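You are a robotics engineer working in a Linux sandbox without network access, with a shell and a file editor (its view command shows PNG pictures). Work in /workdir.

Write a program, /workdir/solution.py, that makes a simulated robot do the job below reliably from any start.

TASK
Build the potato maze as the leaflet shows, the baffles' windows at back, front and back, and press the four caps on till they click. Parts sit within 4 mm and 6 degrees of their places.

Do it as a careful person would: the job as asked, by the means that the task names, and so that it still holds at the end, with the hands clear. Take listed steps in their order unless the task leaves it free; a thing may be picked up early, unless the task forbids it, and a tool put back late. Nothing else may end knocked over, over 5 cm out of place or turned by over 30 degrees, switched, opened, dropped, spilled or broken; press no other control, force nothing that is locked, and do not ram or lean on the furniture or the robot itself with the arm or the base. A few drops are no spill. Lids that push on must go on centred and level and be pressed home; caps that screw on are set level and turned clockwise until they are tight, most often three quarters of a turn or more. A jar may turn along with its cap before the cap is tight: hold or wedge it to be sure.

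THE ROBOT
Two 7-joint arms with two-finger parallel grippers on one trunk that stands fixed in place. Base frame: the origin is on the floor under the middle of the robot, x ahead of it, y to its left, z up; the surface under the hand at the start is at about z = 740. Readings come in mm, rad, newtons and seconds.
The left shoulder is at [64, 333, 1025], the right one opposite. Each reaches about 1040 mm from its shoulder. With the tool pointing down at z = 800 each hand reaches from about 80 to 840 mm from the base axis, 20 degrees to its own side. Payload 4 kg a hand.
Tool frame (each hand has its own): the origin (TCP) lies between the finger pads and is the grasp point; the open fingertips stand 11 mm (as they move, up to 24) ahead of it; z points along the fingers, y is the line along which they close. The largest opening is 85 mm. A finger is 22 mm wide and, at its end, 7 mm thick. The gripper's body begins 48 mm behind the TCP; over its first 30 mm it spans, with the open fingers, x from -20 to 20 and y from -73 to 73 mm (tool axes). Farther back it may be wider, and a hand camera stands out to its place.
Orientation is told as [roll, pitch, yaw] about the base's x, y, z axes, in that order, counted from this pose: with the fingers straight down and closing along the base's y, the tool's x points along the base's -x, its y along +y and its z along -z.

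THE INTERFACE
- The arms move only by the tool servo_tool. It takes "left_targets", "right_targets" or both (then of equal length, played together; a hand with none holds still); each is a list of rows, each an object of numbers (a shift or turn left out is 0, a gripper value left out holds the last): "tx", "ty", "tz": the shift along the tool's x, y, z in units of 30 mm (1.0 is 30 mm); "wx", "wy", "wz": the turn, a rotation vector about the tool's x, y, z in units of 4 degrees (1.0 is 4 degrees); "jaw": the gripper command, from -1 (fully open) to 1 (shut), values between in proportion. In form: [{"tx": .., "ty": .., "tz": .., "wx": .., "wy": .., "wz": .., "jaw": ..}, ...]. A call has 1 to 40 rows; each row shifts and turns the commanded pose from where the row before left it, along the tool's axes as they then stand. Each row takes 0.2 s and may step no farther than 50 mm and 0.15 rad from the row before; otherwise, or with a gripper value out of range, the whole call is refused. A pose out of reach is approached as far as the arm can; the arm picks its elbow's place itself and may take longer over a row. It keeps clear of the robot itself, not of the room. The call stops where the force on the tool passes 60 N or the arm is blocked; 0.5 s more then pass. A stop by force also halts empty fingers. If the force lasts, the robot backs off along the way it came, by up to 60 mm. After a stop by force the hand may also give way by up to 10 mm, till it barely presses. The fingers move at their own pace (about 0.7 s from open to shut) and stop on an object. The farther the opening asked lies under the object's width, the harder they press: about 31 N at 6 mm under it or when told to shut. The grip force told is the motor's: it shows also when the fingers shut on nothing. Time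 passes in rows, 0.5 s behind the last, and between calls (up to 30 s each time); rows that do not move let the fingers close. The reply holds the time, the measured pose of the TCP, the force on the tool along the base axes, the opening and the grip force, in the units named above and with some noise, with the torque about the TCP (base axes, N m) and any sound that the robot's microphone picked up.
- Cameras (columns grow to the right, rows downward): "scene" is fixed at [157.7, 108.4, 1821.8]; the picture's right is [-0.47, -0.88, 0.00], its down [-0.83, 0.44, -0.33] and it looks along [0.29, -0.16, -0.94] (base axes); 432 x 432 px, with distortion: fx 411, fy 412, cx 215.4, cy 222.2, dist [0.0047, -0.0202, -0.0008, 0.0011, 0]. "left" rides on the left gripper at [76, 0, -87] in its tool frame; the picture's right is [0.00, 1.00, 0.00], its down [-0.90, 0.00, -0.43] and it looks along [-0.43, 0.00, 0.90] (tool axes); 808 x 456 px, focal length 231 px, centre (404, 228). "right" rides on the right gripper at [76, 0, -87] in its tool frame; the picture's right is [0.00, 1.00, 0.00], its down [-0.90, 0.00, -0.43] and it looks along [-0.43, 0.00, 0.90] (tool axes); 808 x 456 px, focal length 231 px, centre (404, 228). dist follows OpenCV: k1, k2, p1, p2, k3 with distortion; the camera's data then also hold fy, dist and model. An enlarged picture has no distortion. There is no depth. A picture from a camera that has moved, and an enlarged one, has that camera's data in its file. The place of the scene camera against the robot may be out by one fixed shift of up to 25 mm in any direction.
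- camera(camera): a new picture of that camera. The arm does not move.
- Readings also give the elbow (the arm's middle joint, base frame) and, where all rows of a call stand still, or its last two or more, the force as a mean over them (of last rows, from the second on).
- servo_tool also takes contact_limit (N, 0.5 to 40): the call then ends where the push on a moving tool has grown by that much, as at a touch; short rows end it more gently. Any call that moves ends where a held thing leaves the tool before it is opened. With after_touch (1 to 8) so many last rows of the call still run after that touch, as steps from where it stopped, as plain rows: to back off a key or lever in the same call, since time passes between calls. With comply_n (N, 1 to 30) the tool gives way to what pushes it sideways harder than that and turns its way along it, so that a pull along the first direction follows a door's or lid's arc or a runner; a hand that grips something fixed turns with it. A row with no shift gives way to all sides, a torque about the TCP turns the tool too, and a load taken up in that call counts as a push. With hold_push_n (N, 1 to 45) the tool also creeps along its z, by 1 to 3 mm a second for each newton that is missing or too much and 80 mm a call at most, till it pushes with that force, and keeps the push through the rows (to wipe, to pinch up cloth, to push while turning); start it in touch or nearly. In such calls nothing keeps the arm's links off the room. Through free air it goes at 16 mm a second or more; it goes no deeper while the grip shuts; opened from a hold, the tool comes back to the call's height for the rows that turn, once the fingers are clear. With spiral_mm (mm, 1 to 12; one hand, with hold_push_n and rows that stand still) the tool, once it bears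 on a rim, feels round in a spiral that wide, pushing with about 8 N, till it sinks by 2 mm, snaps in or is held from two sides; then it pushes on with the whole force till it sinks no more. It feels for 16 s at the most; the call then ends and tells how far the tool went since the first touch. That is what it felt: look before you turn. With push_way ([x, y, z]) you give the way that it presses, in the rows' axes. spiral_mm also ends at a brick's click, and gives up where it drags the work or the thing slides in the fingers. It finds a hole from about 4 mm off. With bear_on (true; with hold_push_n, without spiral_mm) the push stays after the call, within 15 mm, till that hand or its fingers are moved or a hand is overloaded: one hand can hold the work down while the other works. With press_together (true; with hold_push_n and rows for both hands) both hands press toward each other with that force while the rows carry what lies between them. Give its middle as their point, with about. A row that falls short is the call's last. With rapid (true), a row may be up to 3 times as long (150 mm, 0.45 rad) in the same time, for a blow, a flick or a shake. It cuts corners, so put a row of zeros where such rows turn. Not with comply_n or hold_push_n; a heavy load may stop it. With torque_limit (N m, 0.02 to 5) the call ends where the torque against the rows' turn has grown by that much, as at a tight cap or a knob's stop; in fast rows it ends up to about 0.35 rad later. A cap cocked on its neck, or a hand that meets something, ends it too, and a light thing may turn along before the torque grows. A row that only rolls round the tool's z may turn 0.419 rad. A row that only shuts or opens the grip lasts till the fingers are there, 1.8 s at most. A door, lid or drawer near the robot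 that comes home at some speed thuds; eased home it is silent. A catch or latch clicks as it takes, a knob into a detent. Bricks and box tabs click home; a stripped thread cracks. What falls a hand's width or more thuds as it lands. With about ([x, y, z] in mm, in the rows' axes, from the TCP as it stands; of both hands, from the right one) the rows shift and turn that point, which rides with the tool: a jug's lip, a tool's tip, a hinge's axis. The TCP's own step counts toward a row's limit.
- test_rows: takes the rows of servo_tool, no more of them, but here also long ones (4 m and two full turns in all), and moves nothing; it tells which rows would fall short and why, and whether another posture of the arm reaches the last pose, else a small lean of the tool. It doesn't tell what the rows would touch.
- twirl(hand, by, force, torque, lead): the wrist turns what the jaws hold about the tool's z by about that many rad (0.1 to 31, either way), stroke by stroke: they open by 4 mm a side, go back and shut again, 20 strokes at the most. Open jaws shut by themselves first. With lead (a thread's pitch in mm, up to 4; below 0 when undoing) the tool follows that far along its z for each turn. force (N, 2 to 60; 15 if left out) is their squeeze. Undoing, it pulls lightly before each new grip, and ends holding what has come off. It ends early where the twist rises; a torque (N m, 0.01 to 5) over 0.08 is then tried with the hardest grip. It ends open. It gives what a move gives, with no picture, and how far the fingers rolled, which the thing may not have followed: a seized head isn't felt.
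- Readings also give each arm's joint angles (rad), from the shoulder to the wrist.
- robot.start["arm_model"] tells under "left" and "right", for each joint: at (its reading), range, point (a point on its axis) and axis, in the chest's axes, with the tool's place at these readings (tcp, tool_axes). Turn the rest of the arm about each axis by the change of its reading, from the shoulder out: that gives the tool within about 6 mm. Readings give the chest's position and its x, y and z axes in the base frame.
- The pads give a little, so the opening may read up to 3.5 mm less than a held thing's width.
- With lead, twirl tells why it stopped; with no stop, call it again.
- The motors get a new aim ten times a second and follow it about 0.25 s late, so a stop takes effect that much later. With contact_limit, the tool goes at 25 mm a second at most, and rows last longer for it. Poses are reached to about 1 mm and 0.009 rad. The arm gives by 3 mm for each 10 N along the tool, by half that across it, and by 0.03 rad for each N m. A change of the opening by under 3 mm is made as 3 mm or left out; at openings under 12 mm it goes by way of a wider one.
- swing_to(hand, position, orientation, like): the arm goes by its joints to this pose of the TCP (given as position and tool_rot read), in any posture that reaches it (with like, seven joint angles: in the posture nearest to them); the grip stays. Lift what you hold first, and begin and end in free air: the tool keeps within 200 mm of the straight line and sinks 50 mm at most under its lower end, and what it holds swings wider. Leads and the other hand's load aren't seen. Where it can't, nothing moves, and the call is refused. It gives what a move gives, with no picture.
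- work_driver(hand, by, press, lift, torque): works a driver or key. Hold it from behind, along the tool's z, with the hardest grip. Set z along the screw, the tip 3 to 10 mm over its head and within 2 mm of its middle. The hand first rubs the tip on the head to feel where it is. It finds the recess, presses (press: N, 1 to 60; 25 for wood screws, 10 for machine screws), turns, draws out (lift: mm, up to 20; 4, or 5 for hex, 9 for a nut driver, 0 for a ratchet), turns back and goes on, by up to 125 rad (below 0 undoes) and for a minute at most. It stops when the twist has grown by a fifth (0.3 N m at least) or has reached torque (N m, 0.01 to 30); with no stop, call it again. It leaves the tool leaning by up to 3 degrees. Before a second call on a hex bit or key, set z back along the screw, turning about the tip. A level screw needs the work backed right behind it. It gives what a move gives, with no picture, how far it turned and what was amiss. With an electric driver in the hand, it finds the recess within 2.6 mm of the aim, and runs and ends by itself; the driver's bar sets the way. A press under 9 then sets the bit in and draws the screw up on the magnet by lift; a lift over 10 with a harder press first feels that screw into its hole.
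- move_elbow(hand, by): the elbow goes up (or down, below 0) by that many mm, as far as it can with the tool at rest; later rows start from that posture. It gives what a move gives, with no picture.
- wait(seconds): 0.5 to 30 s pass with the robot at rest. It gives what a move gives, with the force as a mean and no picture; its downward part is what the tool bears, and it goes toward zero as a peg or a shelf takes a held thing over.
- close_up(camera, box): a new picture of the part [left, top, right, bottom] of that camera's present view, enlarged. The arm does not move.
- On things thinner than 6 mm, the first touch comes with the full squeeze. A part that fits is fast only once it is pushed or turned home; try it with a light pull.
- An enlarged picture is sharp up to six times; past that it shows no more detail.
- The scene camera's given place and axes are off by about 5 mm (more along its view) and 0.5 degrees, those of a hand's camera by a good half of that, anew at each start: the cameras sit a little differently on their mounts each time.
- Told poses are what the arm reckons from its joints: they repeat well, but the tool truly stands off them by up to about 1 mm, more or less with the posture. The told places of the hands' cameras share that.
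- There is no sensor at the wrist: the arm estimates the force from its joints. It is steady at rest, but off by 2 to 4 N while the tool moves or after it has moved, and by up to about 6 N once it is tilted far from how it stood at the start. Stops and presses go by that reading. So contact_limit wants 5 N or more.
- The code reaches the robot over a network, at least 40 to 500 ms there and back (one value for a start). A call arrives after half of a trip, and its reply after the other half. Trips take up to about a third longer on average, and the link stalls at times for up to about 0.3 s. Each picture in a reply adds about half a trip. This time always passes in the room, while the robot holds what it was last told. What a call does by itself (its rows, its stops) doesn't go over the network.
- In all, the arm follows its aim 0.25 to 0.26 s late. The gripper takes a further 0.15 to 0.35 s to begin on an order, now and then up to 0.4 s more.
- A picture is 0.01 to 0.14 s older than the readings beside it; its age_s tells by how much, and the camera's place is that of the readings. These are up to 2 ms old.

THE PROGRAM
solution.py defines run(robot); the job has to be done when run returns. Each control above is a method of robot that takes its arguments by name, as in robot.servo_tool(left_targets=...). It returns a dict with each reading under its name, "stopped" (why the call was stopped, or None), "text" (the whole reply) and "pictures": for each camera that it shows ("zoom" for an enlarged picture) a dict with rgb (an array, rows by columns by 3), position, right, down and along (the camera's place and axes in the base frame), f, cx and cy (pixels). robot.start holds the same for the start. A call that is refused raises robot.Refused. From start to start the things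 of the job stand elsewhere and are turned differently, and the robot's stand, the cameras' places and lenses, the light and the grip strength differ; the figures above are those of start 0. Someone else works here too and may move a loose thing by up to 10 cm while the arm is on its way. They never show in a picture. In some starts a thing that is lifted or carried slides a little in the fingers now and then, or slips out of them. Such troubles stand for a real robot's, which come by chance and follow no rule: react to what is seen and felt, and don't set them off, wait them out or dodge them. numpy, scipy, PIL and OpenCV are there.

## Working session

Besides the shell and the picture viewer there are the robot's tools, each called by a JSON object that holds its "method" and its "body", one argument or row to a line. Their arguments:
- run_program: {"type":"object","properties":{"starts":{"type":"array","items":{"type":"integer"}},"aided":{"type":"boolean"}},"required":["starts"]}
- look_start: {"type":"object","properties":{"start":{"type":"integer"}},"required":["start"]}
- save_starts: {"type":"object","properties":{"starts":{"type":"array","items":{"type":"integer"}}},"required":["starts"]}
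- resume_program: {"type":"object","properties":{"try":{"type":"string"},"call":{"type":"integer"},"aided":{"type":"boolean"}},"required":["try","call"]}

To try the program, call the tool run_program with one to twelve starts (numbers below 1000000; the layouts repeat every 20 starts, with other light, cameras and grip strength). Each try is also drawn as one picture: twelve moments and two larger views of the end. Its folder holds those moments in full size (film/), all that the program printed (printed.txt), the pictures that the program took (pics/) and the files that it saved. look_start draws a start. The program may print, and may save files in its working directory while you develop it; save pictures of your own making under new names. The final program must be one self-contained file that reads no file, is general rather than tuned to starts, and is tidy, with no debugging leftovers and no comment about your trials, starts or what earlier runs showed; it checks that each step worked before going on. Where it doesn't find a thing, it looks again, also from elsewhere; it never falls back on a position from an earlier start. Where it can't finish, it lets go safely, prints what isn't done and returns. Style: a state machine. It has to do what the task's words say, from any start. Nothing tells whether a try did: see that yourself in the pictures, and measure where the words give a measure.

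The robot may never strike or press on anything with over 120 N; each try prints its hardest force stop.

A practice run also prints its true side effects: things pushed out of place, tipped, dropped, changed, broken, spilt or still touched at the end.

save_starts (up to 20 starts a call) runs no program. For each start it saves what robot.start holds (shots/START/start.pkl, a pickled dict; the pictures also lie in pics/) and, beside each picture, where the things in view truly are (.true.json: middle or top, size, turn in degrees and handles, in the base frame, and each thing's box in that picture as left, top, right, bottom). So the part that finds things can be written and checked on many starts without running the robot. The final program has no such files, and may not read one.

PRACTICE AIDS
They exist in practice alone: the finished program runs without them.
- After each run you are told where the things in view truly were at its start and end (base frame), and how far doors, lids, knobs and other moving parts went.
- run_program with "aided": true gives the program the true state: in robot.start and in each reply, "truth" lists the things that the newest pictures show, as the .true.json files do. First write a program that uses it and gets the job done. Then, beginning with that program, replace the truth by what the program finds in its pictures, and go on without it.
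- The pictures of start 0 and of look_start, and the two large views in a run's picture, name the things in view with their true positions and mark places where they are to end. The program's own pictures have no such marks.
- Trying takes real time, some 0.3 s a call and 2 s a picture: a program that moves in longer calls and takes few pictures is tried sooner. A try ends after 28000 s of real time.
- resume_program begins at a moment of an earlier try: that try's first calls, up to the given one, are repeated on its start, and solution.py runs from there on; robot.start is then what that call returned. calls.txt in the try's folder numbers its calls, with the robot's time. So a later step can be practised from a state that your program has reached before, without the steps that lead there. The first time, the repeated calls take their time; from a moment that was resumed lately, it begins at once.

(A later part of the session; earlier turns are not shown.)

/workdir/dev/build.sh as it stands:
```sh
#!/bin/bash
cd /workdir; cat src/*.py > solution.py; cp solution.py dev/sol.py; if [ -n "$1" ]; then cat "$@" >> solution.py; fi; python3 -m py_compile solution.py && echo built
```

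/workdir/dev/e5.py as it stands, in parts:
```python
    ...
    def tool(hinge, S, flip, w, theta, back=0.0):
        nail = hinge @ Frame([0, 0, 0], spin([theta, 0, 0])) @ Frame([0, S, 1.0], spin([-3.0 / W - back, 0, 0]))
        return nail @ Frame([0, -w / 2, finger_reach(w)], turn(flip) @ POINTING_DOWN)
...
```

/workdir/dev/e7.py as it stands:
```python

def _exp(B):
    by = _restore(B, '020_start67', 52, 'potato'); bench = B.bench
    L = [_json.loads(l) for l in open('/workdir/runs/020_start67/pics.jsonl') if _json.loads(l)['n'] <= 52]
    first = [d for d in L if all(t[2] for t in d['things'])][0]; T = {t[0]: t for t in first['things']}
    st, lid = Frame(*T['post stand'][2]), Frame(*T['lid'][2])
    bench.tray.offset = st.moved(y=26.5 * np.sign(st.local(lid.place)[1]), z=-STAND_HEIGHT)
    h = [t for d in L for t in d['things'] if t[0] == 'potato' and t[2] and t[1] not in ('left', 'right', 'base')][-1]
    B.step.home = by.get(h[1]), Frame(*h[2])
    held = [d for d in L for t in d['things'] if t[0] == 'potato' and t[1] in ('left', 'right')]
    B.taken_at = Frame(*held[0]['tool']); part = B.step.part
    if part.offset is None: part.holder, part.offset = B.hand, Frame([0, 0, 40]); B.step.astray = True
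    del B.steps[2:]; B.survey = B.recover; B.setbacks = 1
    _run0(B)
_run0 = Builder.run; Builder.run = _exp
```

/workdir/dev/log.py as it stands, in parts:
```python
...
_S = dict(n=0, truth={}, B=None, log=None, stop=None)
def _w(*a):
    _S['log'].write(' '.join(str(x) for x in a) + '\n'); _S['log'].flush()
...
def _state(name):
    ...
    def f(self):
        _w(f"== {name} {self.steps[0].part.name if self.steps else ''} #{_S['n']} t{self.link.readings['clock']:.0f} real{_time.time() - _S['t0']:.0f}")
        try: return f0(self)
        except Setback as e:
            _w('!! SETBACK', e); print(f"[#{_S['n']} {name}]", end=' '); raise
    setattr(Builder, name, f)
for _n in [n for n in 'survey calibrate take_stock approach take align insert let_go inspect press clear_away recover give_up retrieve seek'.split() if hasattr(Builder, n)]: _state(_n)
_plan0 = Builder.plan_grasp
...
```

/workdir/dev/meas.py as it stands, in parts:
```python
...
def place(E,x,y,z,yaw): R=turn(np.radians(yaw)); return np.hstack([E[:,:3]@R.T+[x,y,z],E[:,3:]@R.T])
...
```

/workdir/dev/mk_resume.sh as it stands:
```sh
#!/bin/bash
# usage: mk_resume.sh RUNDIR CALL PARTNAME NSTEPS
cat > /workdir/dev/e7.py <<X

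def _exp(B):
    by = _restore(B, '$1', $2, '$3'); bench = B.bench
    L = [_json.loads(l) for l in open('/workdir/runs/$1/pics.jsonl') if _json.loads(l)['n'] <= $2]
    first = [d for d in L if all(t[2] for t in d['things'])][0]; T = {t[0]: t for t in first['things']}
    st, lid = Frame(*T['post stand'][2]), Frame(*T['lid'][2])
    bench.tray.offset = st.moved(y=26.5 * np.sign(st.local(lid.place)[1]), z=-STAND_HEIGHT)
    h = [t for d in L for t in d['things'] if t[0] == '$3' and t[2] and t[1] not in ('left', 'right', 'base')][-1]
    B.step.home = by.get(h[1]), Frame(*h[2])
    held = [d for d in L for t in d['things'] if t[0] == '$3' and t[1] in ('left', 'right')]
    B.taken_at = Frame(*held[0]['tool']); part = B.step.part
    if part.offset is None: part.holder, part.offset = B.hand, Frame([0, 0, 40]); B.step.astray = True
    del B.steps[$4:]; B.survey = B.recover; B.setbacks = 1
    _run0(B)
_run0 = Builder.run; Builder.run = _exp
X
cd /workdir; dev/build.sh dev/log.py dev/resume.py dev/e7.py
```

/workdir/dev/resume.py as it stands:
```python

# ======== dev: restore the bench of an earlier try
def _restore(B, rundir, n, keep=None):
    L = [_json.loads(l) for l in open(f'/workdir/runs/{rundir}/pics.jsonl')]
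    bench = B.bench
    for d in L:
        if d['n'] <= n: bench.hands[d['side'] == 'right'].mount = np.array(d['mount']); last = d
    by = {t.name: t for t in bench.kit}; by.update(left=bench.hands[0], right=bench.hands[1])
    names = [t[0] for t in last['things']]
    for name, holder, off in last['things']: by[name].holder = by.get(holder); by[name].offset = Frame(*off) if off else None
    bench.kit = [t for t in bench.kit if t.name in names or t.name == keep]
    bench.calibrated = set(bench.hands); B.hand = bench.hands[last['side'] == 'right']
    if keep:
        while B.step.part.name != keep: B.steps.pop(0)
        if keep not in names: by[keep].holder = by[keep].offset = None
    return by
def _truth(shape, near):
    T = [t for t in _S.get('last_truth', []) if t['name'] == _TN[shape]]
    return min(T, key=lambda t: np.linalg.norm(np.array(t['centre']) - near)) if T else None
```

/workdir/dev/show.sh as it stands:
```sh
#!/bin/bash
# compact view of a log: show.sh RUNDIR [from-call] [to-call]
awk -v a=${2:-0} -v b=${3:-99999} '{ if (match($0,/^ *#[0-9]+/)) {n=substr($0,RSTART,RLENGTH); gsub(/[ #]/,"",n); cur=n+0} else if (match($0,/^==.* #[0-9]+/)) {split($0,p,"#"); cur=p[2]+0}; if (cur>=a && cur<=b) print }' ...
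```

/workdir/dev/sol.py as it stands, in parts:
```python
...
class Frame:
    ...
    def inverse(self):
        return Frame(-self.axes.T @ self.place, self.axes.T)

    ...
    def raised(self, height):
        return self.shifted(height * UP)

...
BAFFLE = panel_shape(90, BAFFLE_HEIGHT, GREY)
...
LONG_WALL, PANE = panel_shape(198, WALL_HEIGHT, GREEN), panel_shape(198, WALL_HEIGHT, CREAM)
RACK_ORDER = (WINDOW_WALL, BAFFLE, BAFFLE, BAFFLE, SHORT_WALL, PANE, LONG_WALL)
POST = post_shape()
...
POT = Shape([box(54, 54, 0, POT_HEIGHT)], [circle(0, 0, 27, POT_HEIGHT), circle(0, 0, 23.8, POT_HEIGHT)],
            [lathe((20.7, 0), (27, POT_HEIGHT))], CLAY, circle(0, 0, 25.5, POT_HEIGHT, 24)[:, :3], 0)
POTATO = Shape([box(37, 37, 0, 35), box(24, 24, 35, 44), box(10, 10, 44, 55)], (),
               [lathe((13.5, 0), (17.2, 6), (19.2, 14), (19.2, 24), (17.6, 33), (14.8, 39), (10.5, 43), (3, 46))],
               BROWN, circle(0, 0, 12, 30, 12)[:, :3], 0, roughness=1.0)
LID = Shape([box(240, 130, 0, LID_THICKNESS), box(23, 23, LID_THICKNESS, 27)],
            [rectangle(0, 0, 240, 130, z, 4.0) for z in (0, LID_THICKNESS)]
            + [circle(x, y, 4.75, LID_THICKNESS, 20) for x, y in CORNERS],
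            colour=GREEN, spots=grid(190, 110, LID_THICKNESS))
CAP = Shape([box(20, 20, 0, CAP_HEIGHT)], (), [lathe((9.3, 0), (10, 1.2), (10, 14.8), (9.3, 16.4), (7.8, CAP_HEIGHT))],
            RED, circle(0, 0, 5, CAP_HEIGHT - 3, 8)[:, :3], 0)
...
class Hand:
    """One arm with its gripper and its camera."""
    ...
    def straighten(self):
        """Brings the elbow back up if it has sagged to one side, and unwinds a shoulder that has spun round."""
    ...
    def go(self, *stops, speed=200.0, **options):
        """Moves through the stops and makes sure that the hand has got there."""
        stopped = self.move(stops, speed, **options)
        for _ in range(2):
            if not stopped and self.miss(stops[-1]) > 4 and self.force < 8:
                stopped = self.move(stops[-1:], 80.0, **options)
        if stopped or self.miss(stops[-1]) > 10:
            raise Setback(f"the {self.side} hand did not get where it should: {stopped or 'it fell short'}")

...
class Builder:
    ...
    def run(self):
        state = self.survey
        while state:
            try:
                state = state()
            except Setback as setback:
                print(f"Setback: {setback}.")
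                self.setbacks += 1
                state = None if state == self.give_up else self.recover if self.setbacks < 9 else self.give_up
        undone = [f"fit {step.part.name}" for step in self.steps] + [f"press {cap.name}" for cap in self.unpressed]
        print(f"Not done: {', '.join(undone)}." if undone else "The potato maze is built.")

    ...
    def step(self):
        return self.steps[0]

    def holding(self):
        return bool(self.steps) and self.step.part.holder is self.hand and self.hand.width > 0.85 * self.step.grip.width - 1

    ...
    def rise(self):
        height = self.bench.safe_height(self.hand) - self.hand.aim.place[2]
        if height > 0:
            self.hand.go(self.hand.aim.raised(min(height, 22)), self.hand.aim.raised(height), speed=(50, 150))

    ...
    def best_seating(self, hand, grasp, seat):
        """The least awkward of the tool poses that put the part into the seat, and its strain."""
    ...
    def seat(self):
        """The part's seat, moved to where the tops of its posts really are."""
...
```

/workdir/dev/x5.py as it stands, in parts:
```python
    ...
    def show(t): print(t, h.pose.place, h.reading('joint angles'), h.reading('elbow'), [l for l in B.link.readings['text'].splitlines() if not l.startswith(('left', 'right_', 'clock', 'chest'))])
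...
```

```bash
cd /workdir && ls runs | tail -2 && dev/show.sh 029_start67 0 27
```

```text
028_start67
029_start67
== recover potato #0 t109
 #1 t111 r 1r p[ 363.2 -225. 886.7] F[-0.5 0.9 0.4] w56.4 
 #2 t113 r 6r p[ 363.2 -225. 918.3] F[-2.7 1.2 1.4] w56.4 
== seek potato #2 t113
 #3 t115 r 7r p[ 395.1 -213.4 999.9] F[-2.6 0.7 0.8] w85.3 
 fit post stand [4] s1.5 -> 0.84 d[ 0.56 -0.04 -0.02][ 0. 0. -0.07] 
 fit lid [4] s1.5 -> 0.97 d[-0.19 0.16 0.04][0. 0. 0.05] TRUTH d[ 1.5 -0.3 0.5] dyaw -0.2 tilt 0 
 fit cap 1 [4] s1.5 -> 1.00 d[ 0.08 -0.08 -0.01][0. 0. 0.] TRUTH d[ 4. -49.2 0.5] dyaw 0.0 tilt 0 
 fit cap 2 [4] s1.5 -> 1.00 d[ 0.11 -0.29 -0.01][0. 0. 0.] TRUTH d[-47.1 -2.8 0.5] dyaw 0.0 tilt 0 
 fit cap 3 [4] s1.5 -> 1.00 d[ 0.06 -0.09 -0.01][0. 0. 0.] TRUTH d[-43.7 -52.3 0.5] dyaw 0.0 tilt 0 
 fit cap 4 [4] s1.5 -> 1.00 d[-0.01 -0.13 -0.01][0. 0. 0.] TRUTH d[1. 0.7 0.5] dyaw 0.0 tilt 0 
 #5 t118 r 12r p[ 362.7 -225.1 929.3] F[-1. 1.2 2.2] w85.3 
 #7 t122 r 16r p[ 363.2 -224.7 929.1] F[-0.9 -0.1 2.3] w85.3 
 #9 t126 r 16r p[ 363.2 -224.8 929.3] F[-1.8 1. 2. ] w85.3 
 PIN [6, 8, 10] around [ 363. -225. 772.] -> 0.99 at [ 330. -208. 764.] tilt 78 TRUTH d[0.6 0.5 0.8] dyaw 0.0 tilt 81
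== retrieve potato #10 t126
 RETRIEVE left grasp [-9.76 0. 41.43][180. 36. 180.] lean 36 tool tilt 43 twist 67
 #11 t138 r 13r p[ 343.5 -549.1 964.5] F[-0.4 1.1 1.7] w85.3 
 #12 t144 l 22r p[ 320.1 -197.4 917.9] F[0. 0.7 0.9] w56.4 
 #13 t149 l 5r cl9 p[ 321.6 -196.3 825.1] F[-0.6 -0.8 1.4] w56.4 
 #15 t152 l 2r cl9 p[ 319. -202.7 776.4] F[0.2 1.2 1.1] w56.4 
 #16 t153 l 1r p[ 319.2 -202.6 776.1] F[0. 0.1 0.5] w34.7 
 #17 t155 l 5r p[ 320.5 -199.8 801. ] F[-0.6 0.9 -1.7] w34.7 
 #18 t158 l 12r p[ 320.9 -199.2 945.2] F[-0.9 -0.4 -1.8] w34.7 
== align potato #18 t158
 #19 t163 l 18r p[470.9 39.9 946.2] F[-0.2 -0.6 1.5] w34.7 
 #20 t164 l 1r p[471.1 40.1 945.9] F[-0.3 -0.5 1.5] w34.7 
 #21 t164 l 1r p[471.3 39.9 945.9] F[ 0. -0.4 0.9] w34.7 
 fit base [22] s1.5 -> 0.83 d[-0.61 1.3 -0.14][0. 0. 0.49] TRUTH d[ 0.7 2.3 -0.1] dyaw 0.8 tilt 0 
 fit potato [23] s2.7 -> 0.91 d[-0.54 0.13 -1.93][0.01 0. 0. ] TRUTH d[ 0.7 0.6 -1.6] dyaw 0.0 tilt 5 
 fit potato [23] s2.7 -> 0.88 d[-1.63 0.15 4.18][0.01 0.01 0. ] TRUTH d[-0.2 1.1 -2.5] dyaw 0.0 tilt 5 
 fit potato [23] s2.7 -> 0.46 d[ 0.05 0.06 -0.01][ 0. -0. -0.] TRUTH d[ 1.2 0.2 -13.6] dyaw 0.0 tilt 5 
 fit potato [23] s2.7 -> 0.35 d[-0.41 0. 1.31][0. 0. 0.] TRUTH d[ 0.8 0.4 -19.3] dyaw 0.0 tilt 5 
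== insert potato #23 t164
 #24 t166 l 2r p[404. 70.9 946.7] F[ 1.3 -0.9 1.6] w34.7 
 #25 t171 l 5r cl9 p[404.7 69.9 850.8] F[ 0.6 -0.6 2.1] w34.7 
 fit potato [26] s2.9 -> 0.95 d[-0.74 0.14 -0.12][0.01 0. 0. ] TRUTH d[ 0. 1.5 -2.4] dyaw 0.0 tilt 2 
 fit potato [26] s2.9 -> 0.94 d[-2. 0.19 5.96][0.01 0.01 0. ] TRUTH d[-1.1 2.1 -3.3] dyaw 0.0 tilt 2 
 fit potato [26] s2.9 -> 0.49 d[-0.02 0.12 1.08][ 0.01 -0. -0. ] TRUTH d[ 0.6 1.1 -15.2] dyaw 0.0 tilt 2 
 fit base [26] s0.5 -> 0.23 d[-0. -0.24 -0.01][0. 0. 0.09] TRUTH d[ 0.6 2.1 -0.2] dyaw 0.9 tilt 0 
!! SETBACK the maze is no longer under the hand
== recover potato #26 t171
 #27 t173 l 10r p[405.3 69.6 946.9] F[ 0.8 0.1 -0.6] w34.7 
== align potato #27 t173
```

```bash
cd /workdir/dev && python3 - <<'E'
import json
L=[json.loads(l) for l in open('/workdir/runs/020_start67/pics.jsonl')]
print([(d['n'],d['side'][0],round(d['mount'][0],2)) for d in L][:22], {d['side']:[round(x,3) for x in d['mount']] for d in L})
s=open('resume.py').read()
s=s.replace("""        if d['n'] <= n: bench.hands[d['side'] == 'right'].mount = np.array(d['mount']); last = d""","""        bench.hands[d['side'] == 'right'].mount = np.array(d['mount'])
        if d['n'] <= n: last = d""")
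open('resume.py','w').write(s)
E
grep -n 'fit base \[.*, .*\]' ../runs/020_start67/log.txt | cut -c1-250
```

```text
[(0, 'l', 0.0), (0, 'r', 0.0), (4, 'l', 0.0), (6, 'l', 0.0), (8, 'l', 0.0), (10, 'l', 0.0), (13, 'r', 0.0), (15, 'r', 0.0), (17, 'r', 0.0), (19, 'r', 0.0), (21, 'r', 0.36), (23, 'r', 0.36), (26, 'r', 0.36), (29, 'r', 0.36), (32, 'r', 0.36), (33, 'r', 0.36), (36, 'r', 0.36), (43, 'r', 0.36), (45, 'r', 0.36), (48, 'r', 0.36), (51, 'r', 0.36), (55, 'r', 0.36)] {'left': [0.0, 0.0, 0.0, 0.0, 0.0, 0.0], 'right': [0.359, 0.65, 1.642, -0.001, 0.002, 0.0]}
76:    fit base [4, 6, 8, 10] s1.5 -> 0.93 d[-0.03  0.03  0.  ][ 0.    0.   -0.13] TRUTH d[0.6 1.  0. ] dyaw 0.7 tilt 0 [ 1.27  1.36 -1.88  0.61  0.16  3.17]
77:    fit base [4, 6, 8, 10] s1.0 -> 0.93 d[-0.01  0.01  0.  ][ 0.    0.   -0.02] TRUTH d[0.6 1.1 0. ] dyaw 0.7 tilt 0 [ 1.25  1.46 -1.86  0.92  0.07  3.59]
```

```bash
cd /workdir/dev && cat > drops2.py <<'E'

# ======== dev: makes parts leave the fingers, to exercise the recovery
_rng = np.random.default_rng()
_D = dict(mode=None, rows=None, planned=set())
_P = {POT: .45, POTATO: .85, BAFFLE: .3, POST: .25, LID: .6, CAP: .3, PANE: .5}
_PANEL_MODES = [.45, .2, .35]
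_servo0 = Hand.servo
def _servo(self, rows, **o):
    if _D['rows'] and len(rows) >= 3:
        lo, hi = _D['rows']; k = min(len(rows) - 1, int(_rng.integers(lo, max(lo + 1, min(hi, len(rows)))))); _D['rows'] = None
        rows = rows[:k + 4]; rows[k]['jaw'] = 1 - min(85, self.width + 12) / 42.5
        _servo0(self, rows, **o); _servo0(self, [{'tx': 0.0}] * 3); _servo0(self, [{'jaw': 1.0}])
        _w('DEV dropped', _S['B'].step.part.name, _D['mode']); print(f"<{_S['B'].step.part.name} {_D['mode']}>", end=' '); _D['mode'] = None
        return 'dropped'
    return _servo0(self, rows, **o)
Hand.servo = _servo
def _wrap(name, before):
    f0 = getattr(Builder, name)
    def f(self):
        r = before(self)
        return r or f0(self)
    setattr(Builder, name, f)
def _approach(B):
    part = B.step.part
    if part not in _D['planned']:
        _D['planned'].add(part); _D['rows'] = None
        _D['mode'] = _rng.choice(['lift', 'carry', 'descent'], p=_PANEL_MODES if part.shape in RACK_ORDER else [.3, .45, .25]) if _rng.random() < _P.get(part.shape, .35) else None
def _rise(B):
    if _D['mode'] == 'lift' and B.holding(): _D['rows'] = (2, 8)
def _align(B):
    if _D['mode'] == 'carry': _D['rows'] = (1, 30)
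def _insert(B):
    if _D['mode'] in ('descent', 'carry'):
        B.hand.straighten(); tool, _ = B.best_seating(B.hand, B.step.part.offset.inverse(), B.seat())
        B.hand.go(tool.raised(B.hand.aim.place[2] - tool.place[2]))
        _D['rows'] = (0, 5); B.hand.go(tool.raised(B.step.depth + 12), speed=60); _D['rows'] = _D['mode'] = None
def _skip(B):
    part = B.step.part if B.steps else None
    if part and part.shape not in (POT, POST, LID) and not B.holding():
        print(f'SKIP {part.name}.'); _w('DEV skip', part.name); B.steps.pop(0); B.bench.kit = [t for t in B.bench.kit if t is not part]; B.rise()
        return B.choose
def _seek(B):
    if B.setbacks > 3: return B.give_up
_wrap('approach', _approach); _wrap('rise', _rise); _wrap('align', _align); _wrap('insert', _insert); _wrap('give_up', _skip); _wrap('seek', _seek)
import builtins as _bi
def print(*a, **k):
    s = ' '.join(map(str, a))
    if 'dropped' in s: return
    _bi.print(s.replace('Setback: ', '').replace('did not get where it should', 'stop')[:75], **k)
E
python3 - <<'E'
s=open('/workdir/dev/log.py').read()
s=s.replace("""_w('!! SETBACK', e); print(f"[#{_S['n']} {name}]", end=' '); raise""","""_w('!! SETBACK', e)
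            if 'dropped' not in str(e): print(f"[#{_S['n']} {name}]", end=' ')
            raise""")
open('/workdir/dev/log.py','w').write(s)
E
cd ..; dev/build.sh dev/log.py dev/drops2.py
```

```text
built
```

{"method": "run_program", "body": {
  "starts": [100,101,102,103,104,105],
  "aided": true
}}

```text
start 100: the program ran to its end; ended at 731 s after 394 calls; force stops 0; side effects: none; picture: runs/030_start100/film.png
truly, at the start (base frame, mm): maze base middle [420.0, -50.0, 752.0], turned -162.0 degrees; window wall middle [348.0, 235.0, 791.0], turned -78.0 degrees; black baffle middle [387.0, 244.0, 798.0], turned -78.0 degrees; black baffle middle [426.0, 252.0, 798.0], turned -78.0 degrees; black baffle middle [466.0, 260.0, 798.0], turned -78.0 degrees; short wall middle [505.0, 269.0, 791.0], turned -78.0 degrees; clear pane middle [544.0, 277.0, 791.0], turned -78.0 degrees; long wall middle [583.0, 285.0, 791.0], turned -78.0 degrees; corner post middle [459.0, -303.0, 811.0], turned -97.0 degrees; corner post middle [453.0, -356.0, 811.0], turned -97.0 degrees; corner post middle [447.0, -410.0, 811.0], turned -97.0 degrees; corner post middle [440.0, -464.0, 811.0], turned -97.0 degrees; clay pot middle [380.0, -290.0, 762.0], turned -97.0 degrees; seed potato middle [372.0, -362.0, 772.0], turned -97.0 degrees; maze lid middle [559.0, -396.0, 757.0], turned -97.0 degrees; post cap middle [392.0, -422.0, 752.0], turned 83.0 degrees
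truly, at the end (base frame, mm): maze base middle [420.0, -50.0, 752.0], turned -162.0 degrees; window wall middle [352.0, 227.0, 799.0], turned -78.0 degrees; black baffle middle [434.0, -46.0, 801.0], turned -72.0 degrees; black baffle middle [401.0, -56.0, 801.0], turned 108.0 degrees; black baffle middle [356.0, -71.0, 801.0], turned -72.0 degrees; short wall middle [505.0, 268.0, 791.0], turned -78.0 degrees; clear pane middle [544.0, 277.0, 791.0], turned -78.0 degrees; long wall middle [583.0, 285.0, 791.0], turned -78.0 degrees; corner post middle [535.0, -66.0, 809.0], turned -72.0 degrees; corner post middle [335.0, -129.0, 809.0], turned -162.0 degrees; corner post middle [305.0, -34.0, 809.0], turned 18.0 degrees; corner post middle [505.0, 29.0, 809.0], turned -162.0 degrees; clay pot middle [479.0, -31.0, 776.0], turned -79.0 degrees; seed potato middle [476.0, -32.0, 812.0], turned -25.0 degrees; maze lid middle [559.0, -396.0, 757.0], turned -97.0 degrees; post cap middle [392.0, -422.0, 752.0], turned 83.0 degrees
<pot lift> <potato carry> [#102 insert] the maze is no longer under the hand.
<window wall descent> [#307 insert] the left hand stop: stopped in row 1 (left hand): the force on the tool cha
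[#319 insert] the window wall has not gone into its seat.
[#331 insert] the window wall has not gone into its seat.
[#342 insert] the window wall has not gone into its seat.
[#353 insert] the window wall has not gone into its seat.
[#364 insert] the window wall has not gone into its seat.
[#375 insert] the window wall has not gone into its seat.
[#386 insert] the window wall has not gone into its seat.
Not done: fit window wall, fit short wall, fit long wall, fit clear pane, f
calls 394 clock 731 real 820

start 101: the program ran to its end; ended at 462 s after 134 calls; force stops 0; side effects: none; picture: runs/030_start101/film.png
truly, at the start (base frame, mm): maze base middle [609.0, 85.0, 752.0], turned -89.0 degrees; window wall middle [459.0, 388.0, 791.0], turned -84.0 degrees; black baffle middle [499.0, 393.0, 798.0], turned -84.0 degrees; black baffle middle [539.0, 397.0, 798.0], turned -84.0 degrees; black baffle middle [578.0, 402.0, 798.0], turned -84.0 degrees; short wall middle [618.0, 406.0, 791.0], turned -84.0 degrees; clear pane middle [658.0, 411.0, 791.0], turned -84.0 degrees; long wall middle [698.0, 415.0, 791.0], turned -84.0 degrees; corner post middle [530.0, -214.0, 811.0], turned -82.0 degrees; corner post middle [537.0, -268.0, 811.0], turned -82.0 degrees; corner post middle [544.0, -321.0, 811.0], turned -82.0 degrees; corner post middle [552.0, -375.0, 811.0], turned -82.0 degrees; clay pot middle [450.0, -221.0, 762.0], turned -82.0 degrees; seed potato middle [460.0, -293.0, 772.0], turned -82.0 degrees; maze lid middle [650.0, -280.0, 757.0], turned -82.0 degrees; post cap middle [494.0, -346.0, 752.0], turned 98.0 degrees
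truly, at the end (base frame, mm): maze base middle [609.0, 85.0, 752.0], turned -89.0 degrees; window wall middle [459.0, 388.0, 791.0], turned -84.0 degrees; black baffle middle [499.0, 393.0, 798.0], turned -84.0 degrees; black baffle middle [539.0, 397.0, 798.0], turned -84.0 degrees; black baffle middle [578.0, 402.0, 798.0], turned -84.0 degrees; short wall middle [618.0, 406.0, 791.0], turned -84.0 degrees; clear pane middle [658.0, 411.0, 791.0], turned -84.0 degrees; long wall middle [698.0, 415.0, 791.0], turned -84.0 degrees; corner post middle [530.0, -214.0, 811.0], turned -82.0 degrees; corner post middle [537.0, -268.0, 811.0], turned -82.0 degrees; corner post middle [544.0, -321.0, 811.0], turned -82.0 degrees; corner post middle [552.0, -375.0, 811.0], turned -82.0 degrees; clay pot middle [408.0, -111.0, 758.0], turned -92.0 degrees; seed potato middle [460.0, -293.0, 772.0], turned -82.0 degrees; maze lid middle [650.0, -280.0, 757.0], turned -82.0 degrees; post cap middle [494.0, -346.0, 752.0], turned 98.0 degrees
[#29 take] the right hand stop: stopped in row 10 (right hand): the held thing left th
[#71 align] the right hand stop: stopped in row 5 (right hand): the held thing left the
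[#102 seek] the pot is nowhere to be seen.
[#132 seek] the pot is nowhere to be seen.
Not done: fit pot, fit potato, fit baffle 1, fit baffle 2, fit baffle 3, fi
calls 134 clock 462 real 531

start 102: the program ran to its end; ended at 1260 s after 652 calls; force stops 0; side effects: none; picture: runs/030_start102/film.png
truly, at the start (base frame, mm): maze base middle [486.0, 36.0, 752.0], turned -32.0 degrees; window wall middle [353.0, 292.0, 791.0], turned -72.0 degrees; black baffle middle [390.0, 305.0, 798.0], turned -72.0 degrees; black baffle middle [428.0, 317.0, 798.0], turned -72.0 degrees; black baffle middle [466.0, 330.0, 798.0], turned -72.0 degrees; short wall middle [504.0, 342.0, 791.0], turned -72.0 degrees; clear pane middle [542.0, 355.0, 791.0], turned -72.0 degrees; long wall middle [580.0, 368.0, 791.0], turned -72.0 degrees; corner post middle [424.0, -193.0, 811.0], turned -94.0 degrees; corner post middle [420.0, -246.0, 811.0], turned -94.0 degrees; corner post middle [416.0, -300.0, 811.0], turned -94.0 degrees; corner post middle [411.0, -354.0, 811.0], turned -94.0 degrees; clay pot middle [345.0, -182.0, 762.0], turned -94.0 degrees; seed potato middle [339.0, -255.0, 772.0], turned -94.0 degrees; maze lid middle [527.0, -282.0, 757.0], turned -94.0 degrees; post cap middle [361.0, -314.0, 752.0], turned 86.0 degrees
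truly, at the end (base frame, mm): maze base middle [486.0, 36.0, 752.0], turned -31.0 degrees; window wall middle [576.0, -18.0, 808.0], turned -121.0 degrees; black baffle middle [323.0, -72.0, 749.0], turned -125.0 degrees; black baffle middle [506.0, 22.0, 801.0], turned -121.0 degrees; black baffle middle [541.0, 2.0, 801.0], turned 58.0 degrees; short wall middle [396.0, 90.0, 808.0], turned -122.0 degrees; clear pane middle [460.0, -7.0, 809.0], turned -31.0 degrees; long wall middle [512.0, 78.0, 809.0], turned -31.0 degrees; corner post middle [423.0, 133.0, 809.0], turned 148.0 degrees; corner post middle [601.0, 24.0, 809.0], turned -32.0 degrees; corner post middle [549.0, -62.0, 809.0], turned -32.0 degrees; corner post middle [370.0, 48.0, 809.0], turned -31.0 degrees; clay pot middle [434.0, 68.0, 776.0], turned -121.0 degrees; seed potato middle [434.0, 68.0, 812.0], turned 138.0 degrees; maze lid middle [485.0, 35.0, 867.0], turned -32.0 degrees; post cap middle [549.0, -62.0, 868.0], turned 173.0 degrees
<pot lift> <potato carry> [#110 approach] the right hand stop: stopped in row 18 (right hand): the arm was blocked (u
<baffle 1 descent> [#151 retrieve] there is no way to take hold of the baffle 1 as it lies.
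[#163 retrieve] there is no way to take hold of the baffle 1 as it lies.
SKIP baffle 1.
<baffle 2 lift> <window wall lift> <short wall lift> [#392 retrieve] there is no way to take hold of the short wall as it lies.
The potato maze is built.
calls 652 clock 1260 real 1309

start 103: the program ran to its end; ended at 223 s after 107 calls; force stops 0; side effects: mz seed is still touched; picture: runs/030_start103/film.png
truly, at the start (base frame, mm): maze base middle [456.0, 10.0, 752.0], turned 110.0 degrees; window wall middle [422.0, 354.0, 791.0], turned -86.0 degrees; black baffle middle [461.0, 357.0, 798.0], turned -86.0 degrees; black baffle middle [501.0, 359.0, 798.0], turned -86.0 degrees; black baffle middle [541.0, 362.0, 798.0], turned -86.0 degrees; short wall middle [581.0, 365.0, 791.0], turned -86.0 degrees; clear pane middle [621.0, 367.0, 791.0], turned -86.0 degrees; long wall middle [661.0, 370.0, 791.0], turned -86.0 degrees; corner post middle [493.0, -237.0, 811.0], turned -84.0 degrees; corner post middle [499.0, -291.0, 811.0], turned -84.0 degrees; corner post middle [505.0, -344.0, 811.0], turned -84.0 degrees; corner post middle [511.0, -398.0, 811.0], turned -84.0 degrees; clay pot middle [413.0, -241.0, 762.0], turned -84.0 degrees; seed potato middle [421.0, -314.0, 772.0], turned -84.0 degrees; maze lid middle [611.0, -306.0, 757.0], turned -84.0 degrees; post cap middle [454.0, -368.0, 752.0], turned 96.0 degrees
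truly, at the end (base frame, mm): maze base middle [456.0, 10.0, 752.0], turned 110.0 degrees; window wall middle [422.0, 354.0, 791.0], turned -86.0 degrees; black baffle middle [461.0, 357.0, 798.0], turned -86.0 degrees; black baffle middle [501.0, 359.0, 798.0], turned -86.0 degrees; black baffle middle [541.0, 362.0, 798.0], turned -86.0 degrees; short wall middle [581.0, 365.0, 791.0], turned -86.0 degrees; clear pane middle [621.0, 367.0, 791.0], turned -86.0 degrees; long wall middle [661.0, 370.0, 791.0], turned -86.0 degrees; corner post middle [494.0, -237.0, 811.0], turned -84.0 degrees; corner post middle [499.0, -291.0, 811.0], turned -84.0 degrees; corner post middle [505.0, -344.0, 811.0], turned -84.0 degrees; clay pot middle [478.0, -46.0, 776.0], turned -64.0 degrees; seed potato middle [571.0, -184.0, 963.0], turned 46.0 degrees; maze lid middle [612.0, -306.0, 757.0], turned -84.0 degrees; post cap middle [454.0, -368.0, 752.0], turned 96.0 degrees; post cap middle [460.0, -417.0, 752.0], turned 96.0 degrees
<potato carry> [#82 align] the right hand stop: stopped in row 5 (right hand): the arm was blocked (up
[#84 align] the robot refused a call: it found no way there; nothing moved.
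[#86 align] the robot refused a call: it found no way there; nothing moved.
[#88 align] the robot refused a call: it found no way there; nothing moved.
[#90 align] the robot refused a call: it found no way there; nothing moved.
[#92 align] the robot refused a call: it found no way there; nothing moved.
[#94 align] the robot refused a call: it found no way there; nothing moved.
[#96 align] the robot refused a call: it found no way there; nothing moved.
[#99 give_up] the robot refused a call: it found no way there; nothing moved.
Not done: fit potato, fit baffle 1, fit baffle 2, fit baffle 3, fit post 1,
calls 99 clock 222 real 269

start 104: the program crashed; ended at 1070 s after 524 calls; force stops 0; side effects: none; picture: runs/030_start104/film.png
truly, at the start (base frame, mm): maze base middle [535.0, 107.0, 752.0], turned 8.0 degrees; window wall middle [407.0, 358.0, 791.0], turned -97.0 degrees; black baffle middle [447.0, 353.0, 798.0], turned -97.0 degrees; black baffle middle [487.0, 348.0, 798.0], turned -97.0 degrees; black baffle middle [526.0, 343.0, 798.0], turned -97.0 degrees; short wall middle [566.0, 338.0, 791.0], turned -97.0 degrees; clear pane middle [606.0, 334.0, 791.0], turned -97.0 degrees; long wall middle [646.0, 329.0, 791.0], turned -97.0 degrees; corner post middle [496.0, -150.0, 811.0], turned -81.0 degrees; corner post middle [505.0, -203.0, 811.0], turned -81.0 degrees; corner post middle [513.0, -256.0, 811.0], turned -81.0 degrees; corner post middle [522.0, -310.0, 811.0], turned -81.0 degrees; clay pot middle [416.0, -159.0, 762.0], turned -81.0 degrees; seed potato middle [428.0, -231.0, 772.0], turned -81.0 degrees; maze lid middle [617.0, -212.0, 757.0], turned -81.0 degrees; post cap middle [464.0, -283.0,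 752.0], turned 99.0 degrees
truly, at the end (base frame, mm): maze base middle [535.0, 107.0, 752.0], turned 8.0 degrees; window wall middle [639.0, 120.0, 808.0], turned 98.0 degrees; black baffle middle [517.0, 104.0, 801.0], turned 98.0 degrees; black baffle middle [555.0, 109.0, 801.0], turned -82.0 degrees; black baffle middle [595.0, 116.0, 801.0], turned 98.0 degrees; short wall middle [431.0, 92.0, 808.0], turned 98.0 degrees; clear pane middle [543.0, 57.0, 809.0], turned -172.0 degrees; long wall middle [529.0, 156.0, 809.0], turned -172.0 degrees; corner post middle [424.0, 142.0, 809.0], turned -173.0 degrees; corner post middle [632.0, 170.0, 809.0], turned 8.0 degrees; corner post middle [646.0, 71.0, 809.0], turned -82.0 degrees; corner post middle [438.0, 43.0, 809.0], turned -82.0 degrees; clay pot middle [475.0, 98.0, 776.0], turned -100.0 degrees; seed potato middle [475.0, 100.0, 812.0], turned -134.0 degrees; maze lid middle [535.0, 107.0, 868.0], turned 8.0 degrees; post cap middle [633.0, 171.0, 869.0], turned 15.0 degrees
<pot descent> <post 3 carry> <lid carry> <cap 2 carry> [#513 take] the cap 4 has gone from under the hand.
[#522 recover] the cap 4 is nowhere to be seen.
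Traceback (most recent call last):
  File "solution.py", line 1690, in run
    try: _S['B'].run()
         ~~~~~~~~~~~^^
  File "solution.py", line 1124, in run
    state = state()
  File "solution.py", line 1714, in f
    return r or f0(self)
                ~~^^^^^^
  File "solution.py", line 1655, in f
    try: return f0(self)
                ~~^^^^^^
  File "solution.py", line 1543, in seek
    likely = [pose.moved(yaw=yaw) for pose in (seat, home) for yaw in turns(1 + (part.shape is BAFFLE))]
              ^^^^^^^^^^
AttributeError: 'NoneType' object has no attribute 'moved'

start 105: the program ran to its end; ended at 1358 s after 643 calls; force stops 0; side effects: none; picture: runs/030_start105/film.png
truly, at the start (base frame, mm): maze base middle [416.0, 31.0, 752.0], turned 48.0 degrees; window wall middle [328.0, 365.0, 791.0], turned -88.0 degrees; black baffle middle [368.0, 367.0, 798.0], turned -88.0 degrees; black baffle middle [408.0, 369.0, 798.0], turned -88.0 degrees; black baffle middle [448.0, 371.0, 798.0], turned -88.0 degrees; short wall middle [488.0, 372.0, 791.0], turned -88.0 degrees; clear pane middle [528.0, 374.0, 791.0], turned -88.0 degrees; long wall middle [568.0, 376.0, 791.0], turned -88.0 degrees; corner post middle [425.0, -215.0, 811.0], turned -96.0 degrees; corner post middle [419.0, -268.0, 811.0], turned -96.0 degrees; corner post middle [414.0, -322.0, 811.0], turned -96.0 degrees; corner post middle [408.0, -376.0, 811.0], turned -96.0 degrees; clay pot middle [346.0, -202.0, 762.0], turned -96.0 degrees; seed potato middle [338.0, -275.0, 772.0], turned -96.0 degrees; maze lid middle [526.0, -306.0, 757.0], turned -96.0 degrees; post cap middle [359.0, -334.0, 752.0], turned 84.0 degrees
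truly, at the end (base frame, mm): maze base middle [416.0, 31.0, 752.0], turned 48.0 degrees; window wall middle [486.0, 108.0, 808.0], turned 138.0 degrees; black baffle middle [404.0, 17.0, 801.0], turned 138.0 degrees; black baffle middle [433.0, 49.0, 801.0], turned -42.0 degrees; black baffle middle [351.0, 115.0, 756.0], turned 50.0 degrees; short wall middle [347.0, -48.0, 808.0], turned 138.0 degrees; clear pane middle [453.0, -3.0, 809.0], turned -132.0 degrees; long wall middle [379.0, 64.0, 809.0], turned -132.0 degrees; corner post middle [309.0, -15.0, 809.0], turned -132.0 degrees; corner post middle [448.0, 143.0, 809.0], turned 138.0 degrees; corner post middle [523.0, 76.0, 809.0], turned -42.0 degrees; corner post middle [383.0, -81.0, 809.0], turned -42.0 degrees; clay pot middle [376.0, -14.0, 776.0], turned -92.0 degrees; seed potato middle [375.0, -14.0, 812.0], turned -5.0 degrees; maze lid middle [415.0, 31.0, 868.0], turned -131.0 degrees; post cap middle [448.0, 143.0, 868.0], turned 48.0 degrees
<potato carry> [#96 approach] the right hand stop: stopped in row 21 (right hand): the arm was blocked (u
<baffle 3 descent> [#181 retrieve] there is no way to take hold of the baffle 3 as it lies.
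[#193 retrieve] there is no way to take hold of the baffle 3 as it lies.
[#211 retrieve] there is no way to take hold of the baffle 3 as it lies.
SKIP baffle 3.
<window wall descent> <lid carry> <cap 2 lift> [#489 approach] the cap 2 is not where it was.
[#548 take] the cap 4 has gone from under the hand.
<cap 4 carry> [#584 retrieve] the right hand stop: stopped in row 3 (right hand): the force on the tool c
[#605 retrieve] the right hand stop: stopped in row 3 (right hand): the force on the tool c
SKIP cap 4.
The potato maze is built.
calls 643 clock 1358 real 1398
```

```bash
cd /workdir; for s in 100 101 102 103 104 105; do echo "### $s"; grep -E 'DEV|PIN|RETRIEVE|SETBACK' runs/030_start$s/log.txt | sed -E 's/ +/ /g; s/grasp \[[^]]*\]\[[^]]*\]//; s/dyaw [-0-9.]+ //; s/did not get where it should//' | cut -c1-135 | uniq | head -30; done
```

```text
### 100
DEV dropped pot lift
!! SETBACK the right hand : dropped
 PIN [37, 39, 41] around [ 381. -289. 762.] -> 0.81 at [ 378. -287. 761.] tilt 1 TRUTH d[-0.1 0. -0.9] tilt 0
 RETRIEVE right  lean 0 tool tilt 1 twist 37
DEV dropped potato carry
!! SETBACK the right hand : dropped
 PIN [84, 86, 88] around [ 455. -212. 759.] -> 0.90 at [ 453. -210. 755.] tilt 103 TRUTH d[ 0.2 0.5 -0.8] tilt 101
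 RETRIEVE right  lean 66 tool tilt 38 twist -47
!! SETBACK the maze is no longer under the hand
DEV dropped window wall descent
!! SETBACK the left hand : stopped in row 1 (left hand): the force on the tool changed by as much as was asked; the commanded pose now 
!! SETBACK the window wall has not gone into its seat
### 101
!! SETBACK the right hand : stopped in row 10 (right hand): the held thing left the tool; the commanded pose is now the measured one
 PIN [37, 39, 41] around [ 451. -221. 762.] -> 0.71 at [ 439. -225. 761.] tilt 0 TRUTH d[ 0.6 -0.5 -1.1] tilt 0
 PIN [47, 49, 51] around [ 435. -224. 796.] -> 0.72 at [ 439. -225. 760.] tilt 1 TRUTH d[ 0.5 -0.4 -1.6] tilt 0
 PIN [58, 60, 62] around [609. 145. 776.] -> 0.23 at [609. 144. 777.] tilt 4 TRUTH d[171.1 369.1 15.3] tilt 0
 RETRIEVE right  lean 12 tool tilt 13 twist 59
!! SETBACK the right hand : stopped in row 5 (right hand): the held thing left the tool; the commanded pose is now the measured one
 PIN [80, 82, 84] around [ 416. -119. 783.] -> 0.49 at [ 406. -109. 790.] tilt 169 TRUTH d[-2.1 1.5 32.1] tilt 0
 PIN [91, 93, 95] around [609. 144. 776.] -> 0.23 at [609. 143. 777.] tilt 4 TRUTH d[201. 254.4 18.8] tilt 0
 PIN [98, 100, 102] around [ 451. -221. 762.] -> 0.44 at [ 458. -178. 904.] tilt 94 TRUTH d[ 49.8 -66.8 145.8] tilt 0
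!! SETBACK the pot is nowhere to be seen
 PIN [110, 112, 114] around [ 408. -119. 797.] -> 0.49 at [ 412. -111. 788.] tilt 167 TRUTH d[ 3.9 0.2 30.3] tilt 0
 PIN [121, 123, 125] around [609. 144. 776.] -> 0.23 at [609. 143. 777.] tilt 3 TRUTH d[201. 254.4 19.1] tilt 0
 PIN [128, 130, 132] around [ 451. -221. 762.] -> 0.43 at [ 454. -178. 892.] tilt 95 TRUTH d[ 46.2 -67.4 134. ] tilt 0
!! SETBACK the pot is nowhere to be seen
### 102
DEV dropped pot lift
!! SETBACK the right hand : dropped
 PIN [38, 40, 42] around [ 346. -181. 762.] -> 0.81 at [ 343. -179. 761.] tilt 1 TRUTH d[ 0.7 1. -1.1] tilt 0
 RETRIEVE right  lean 0 tool tilt 1 twist 16
DEV dropped potato carry
!! SETBACK the right hand : dropped
 PIN [85, 87, 89] around [360. -56. 762.] -> 0.90 at [361. -58. 756.] tilt 99 TRUTH d[ 0.5 1.5 -0.4] tilt 99
 RETRIEVE right  lean 60 tool tilt 39 twist 77
!! SETBACK the right hand : stopped in row 18 (right hand): the arm was blocked (upper arm on something outside); the commanded pose is
DEV dropped baffle 1 descent
 PIN [133, 135, 137] around [469. 44. 801.] -> 0.40 at [469. 45. 801.] tilt 1 TRUTH d[146.2 116.3 51.8] tilt 87
 PIN [147, 149, 151] around [327. -78. 762.] -> 0.98 at [324. -70. 748.] tilt 86 TRUTH d[ 0.5 1.1 -0.8] tilt 87
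!! SETBACK there is no way to take hold of the baffle 1 as it lies
 PIN [159, 161, 163] around [324. -70. 751.] -> 0.98 at [324. -70. 748.] tilt 86 TRUTH d[ 0.6 0.9 -0.9] tilt 87
!! SETBACK there is no way to take hold of the baffle 1 as it lies
DEV skip baffle 1
DEV dropped baffle 2 lift
!! SETBACK the left hand : dropped
 PIN [181, 183, 185] around [427. 317. 798.] -> 0.83 at [434. 318. 798.] tilt 6 TRUTH d[-0.2 0.3 -0.4] tilt 6
DEV dropped window wall lift
!! SETBACK the left hand : dropped
 PIN [331, 333, 335] around [352. 292. 791.] -> 0.91 at [351. 290. 791.] tilt 6 TRUTH d[-0.4 0.1 -0.2] tilt 6
DEV dropped short wall lift
!! SETBACK the left hand : dropped
 PIN [373, 375, 377] around [504. 342. 791.] -> 0.54 at [515. 338. 791.] tilt 90 TRUTH d[ 5.3 -6.1 0.5] tilt 6
 PIN [388, 390, 392] around [397. 91. 808.] -> 0.24 at [396. 91. 810.] tilt 1 TRUTH d[-113.8 -252.7 19. ] tilt 6
!! SETBACK there is no way to take hold of the short wall as it lies
 PIN [396, 398, 400] around [504. 342. 791.] -> 0.53 at [510. 345. 804.] tilt 5 TRUTH d[-0. 0.9 13. ] tilt 6
 PIN [410, 412, 414] around [677. 55. 866.] -> 0.32 at [717. 59. 806.] tilt 153 TRUTH d[ 207. -285.3 15.2] tilt 6
 PIN [416, 418, 420] around [397. 91. 808.] -> 0.22 at [392. 80. 891.] tilt 91 TRUTH d[-118. -264.2 99.7] tilt 6
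### 103
DEV dropped potato carry
!! SETBACK the right hand : dropped
 PIN [59, 61, 63] around [478. -48. 811.] -> 0.39 at [459. -93. 866.] tilt 127 TRUTH d[ 10.5 71.4 110.5] tilt 97
 PIN [69, 71, 73] around [ 450. -165. 758.] -> 0.95 at [ 449. -165. 755.] tilt 98 TRUTH d[-0.1 -0.6 -0.9] tilt 97
 RETRIEVE right  lean 78 tool tilt 23 twist -53
!! SETBACK the right hand : stopped in row 5 (right hand): the arm was blocked (upper arm on something outside); the commanded pose is 
!! SETBACK the robot refused a call: it found no way there; nothing moved
### 104
DEV dropped pot descent
 PIN [44, 46, 48] around [475. 99. 776.] -> 0.83 at [475. 98. 775.] tilt 0 TRUTH d[-0. -0.1 -0.6] tilt 0
DEV dropped post 3 carry
!! SETBACK the right hand : dropped
 PIN [228, 230, 232] around [ 525. -242. 826.] -> 0.92 at [ 520. -238. 825.] tilt 0 TRUTH d[ 0.6 0.4 -0.6] tilt 0
 RETRIEVE right  lean 18 tool tilt 18 twist -13
DEV dropped lid carry
!! SETBACK the right hand : dropped
 PIN [385, 387, 389] around [ 606. -124. 768.] -> 0.95 at [ 606. -124. 768.] tilt 0 TRUTH d[1.1 0.6 0.7] tilt 0
 RETRIEVE right  lean 0 tool tilt 0 twist 17
DEV dropped cap 2 carry
!! SETBACK the right hand : dropped
 PIN [453, 455, 457] around [ 531. -116. 752.] -> 0.79 at [ 531. -116. 752.] tilt 4 TRUTH d[0.5 0.3 0. ] tilt 0
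 RETRIEVE left  lean 6 tool tilt 3 twist 52
!! SETBACK the cap 4 has gone from under the hand
!! SETBACK the cap 4 is nowhere to be seen
### 105
DEV dropped potato carry
!! SETBACK the right hand : dropped
 PIN [59, 61, 63] around [375. -15. 811.] -> 0.37 at [375. -15. 812.] tilt 5 TRUTH d[-66.7 76.3 55.8] tilt 97
 PIN [69, 71, 73] around [442. -94. 765.] -> 0.95 at [441. -91. 757.] tilt 95 TRUTH d[-1.2 -0.2 0.8] tilt 97
 RETRIEVE right  lean 54 tool tilt 41 twist -55
!! SETBACK the right hand : stopped in row 21 (right hand): the arm was blocked (upper arm on something outside); the commanded pose is
DEV dropped baffle 3 descent
 PIN [167, 169, 171] around [459. 79. 801.] -> 0.47 at [429. 105. 818.] tilt 74 TRUTH d[ 40.2 -31. 14.6] tilt 117
 PIN [177, 179, 181] around [388. 137. 840.] -> 0.87 at [390. 136. 803.] tilt 116 TRUTH d[ 1.3 -0.5 -0.5] tilt 117
!! SETBACK there is no way to take hold of the baffle 3 as it lies
 PIN [189, 191, 193] around [399. 130. 813.] -> 0.89 at [390. 135. 802.] tilt 116 TRUTH d[ 1.4 -0.7 -0.6] tilt 117
!! SETBACK there is no way to take hold of the baffle 3 as it lies
 PIN [201, 203, 205] around [392. 135. 801.] -> 0.59 at [392. 133. 801.] tilt 159 TRUTH d[ 3.4 -2.6 -2.4] tilt 117
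 PIN [207, 209, 211] around [370. 147. 814.] -> 0.90 at [391. 135. 802.] tilt 116 TRUTH d[ 1.5 -0.6 -0.6] tilt 117
!! SETBACK there is no way to take hold of the baffle 3 as it lies
DEV skip baffle 3
DEV dropped window wall descent
 PIN [323, 326, 328] around [487. 109. 809.] -> 0.99 at [487. 108. 807.] tilt 0 TRUTH d[ 0.8 0.3 -0.8] tilt 0
DEV dropped lid carry
!! SETBACK the right hand : dropped
 PIN [417, 419, 421] around [ 482. -214. 772.] -> 0.97 at [ 482. -214. 774.] tilt 5 TRUTH d[-0.4 -0.3 0.2] tilt 5
 RETRIEVE right  lean 0 tool tilt 5 twist 63
DEV dropped cap 2 lift
!! SETBACK the right hand : dropped
 PIN [483, 485, 487] around [ 358. -334. 752.] -> 0.75 at [ 360. -335. 753.] tilt 3 TRUTH d[-0.4 -0.7 1.4] tilt 0
!! SETBACK the cap 2 is not where it was
 PIN [493, 495, 497] around [ 358. -334. 752.] -> 0.95 at [ 359. -335. 753.] tilt 1 TRUTH d[-0.7 -0.7 0.7] tilt 0
!! SETBACK the cap 4 has gone from under the hand
DEV dropped cap 4 carry
!! SETBACK the right hand : dropped
```

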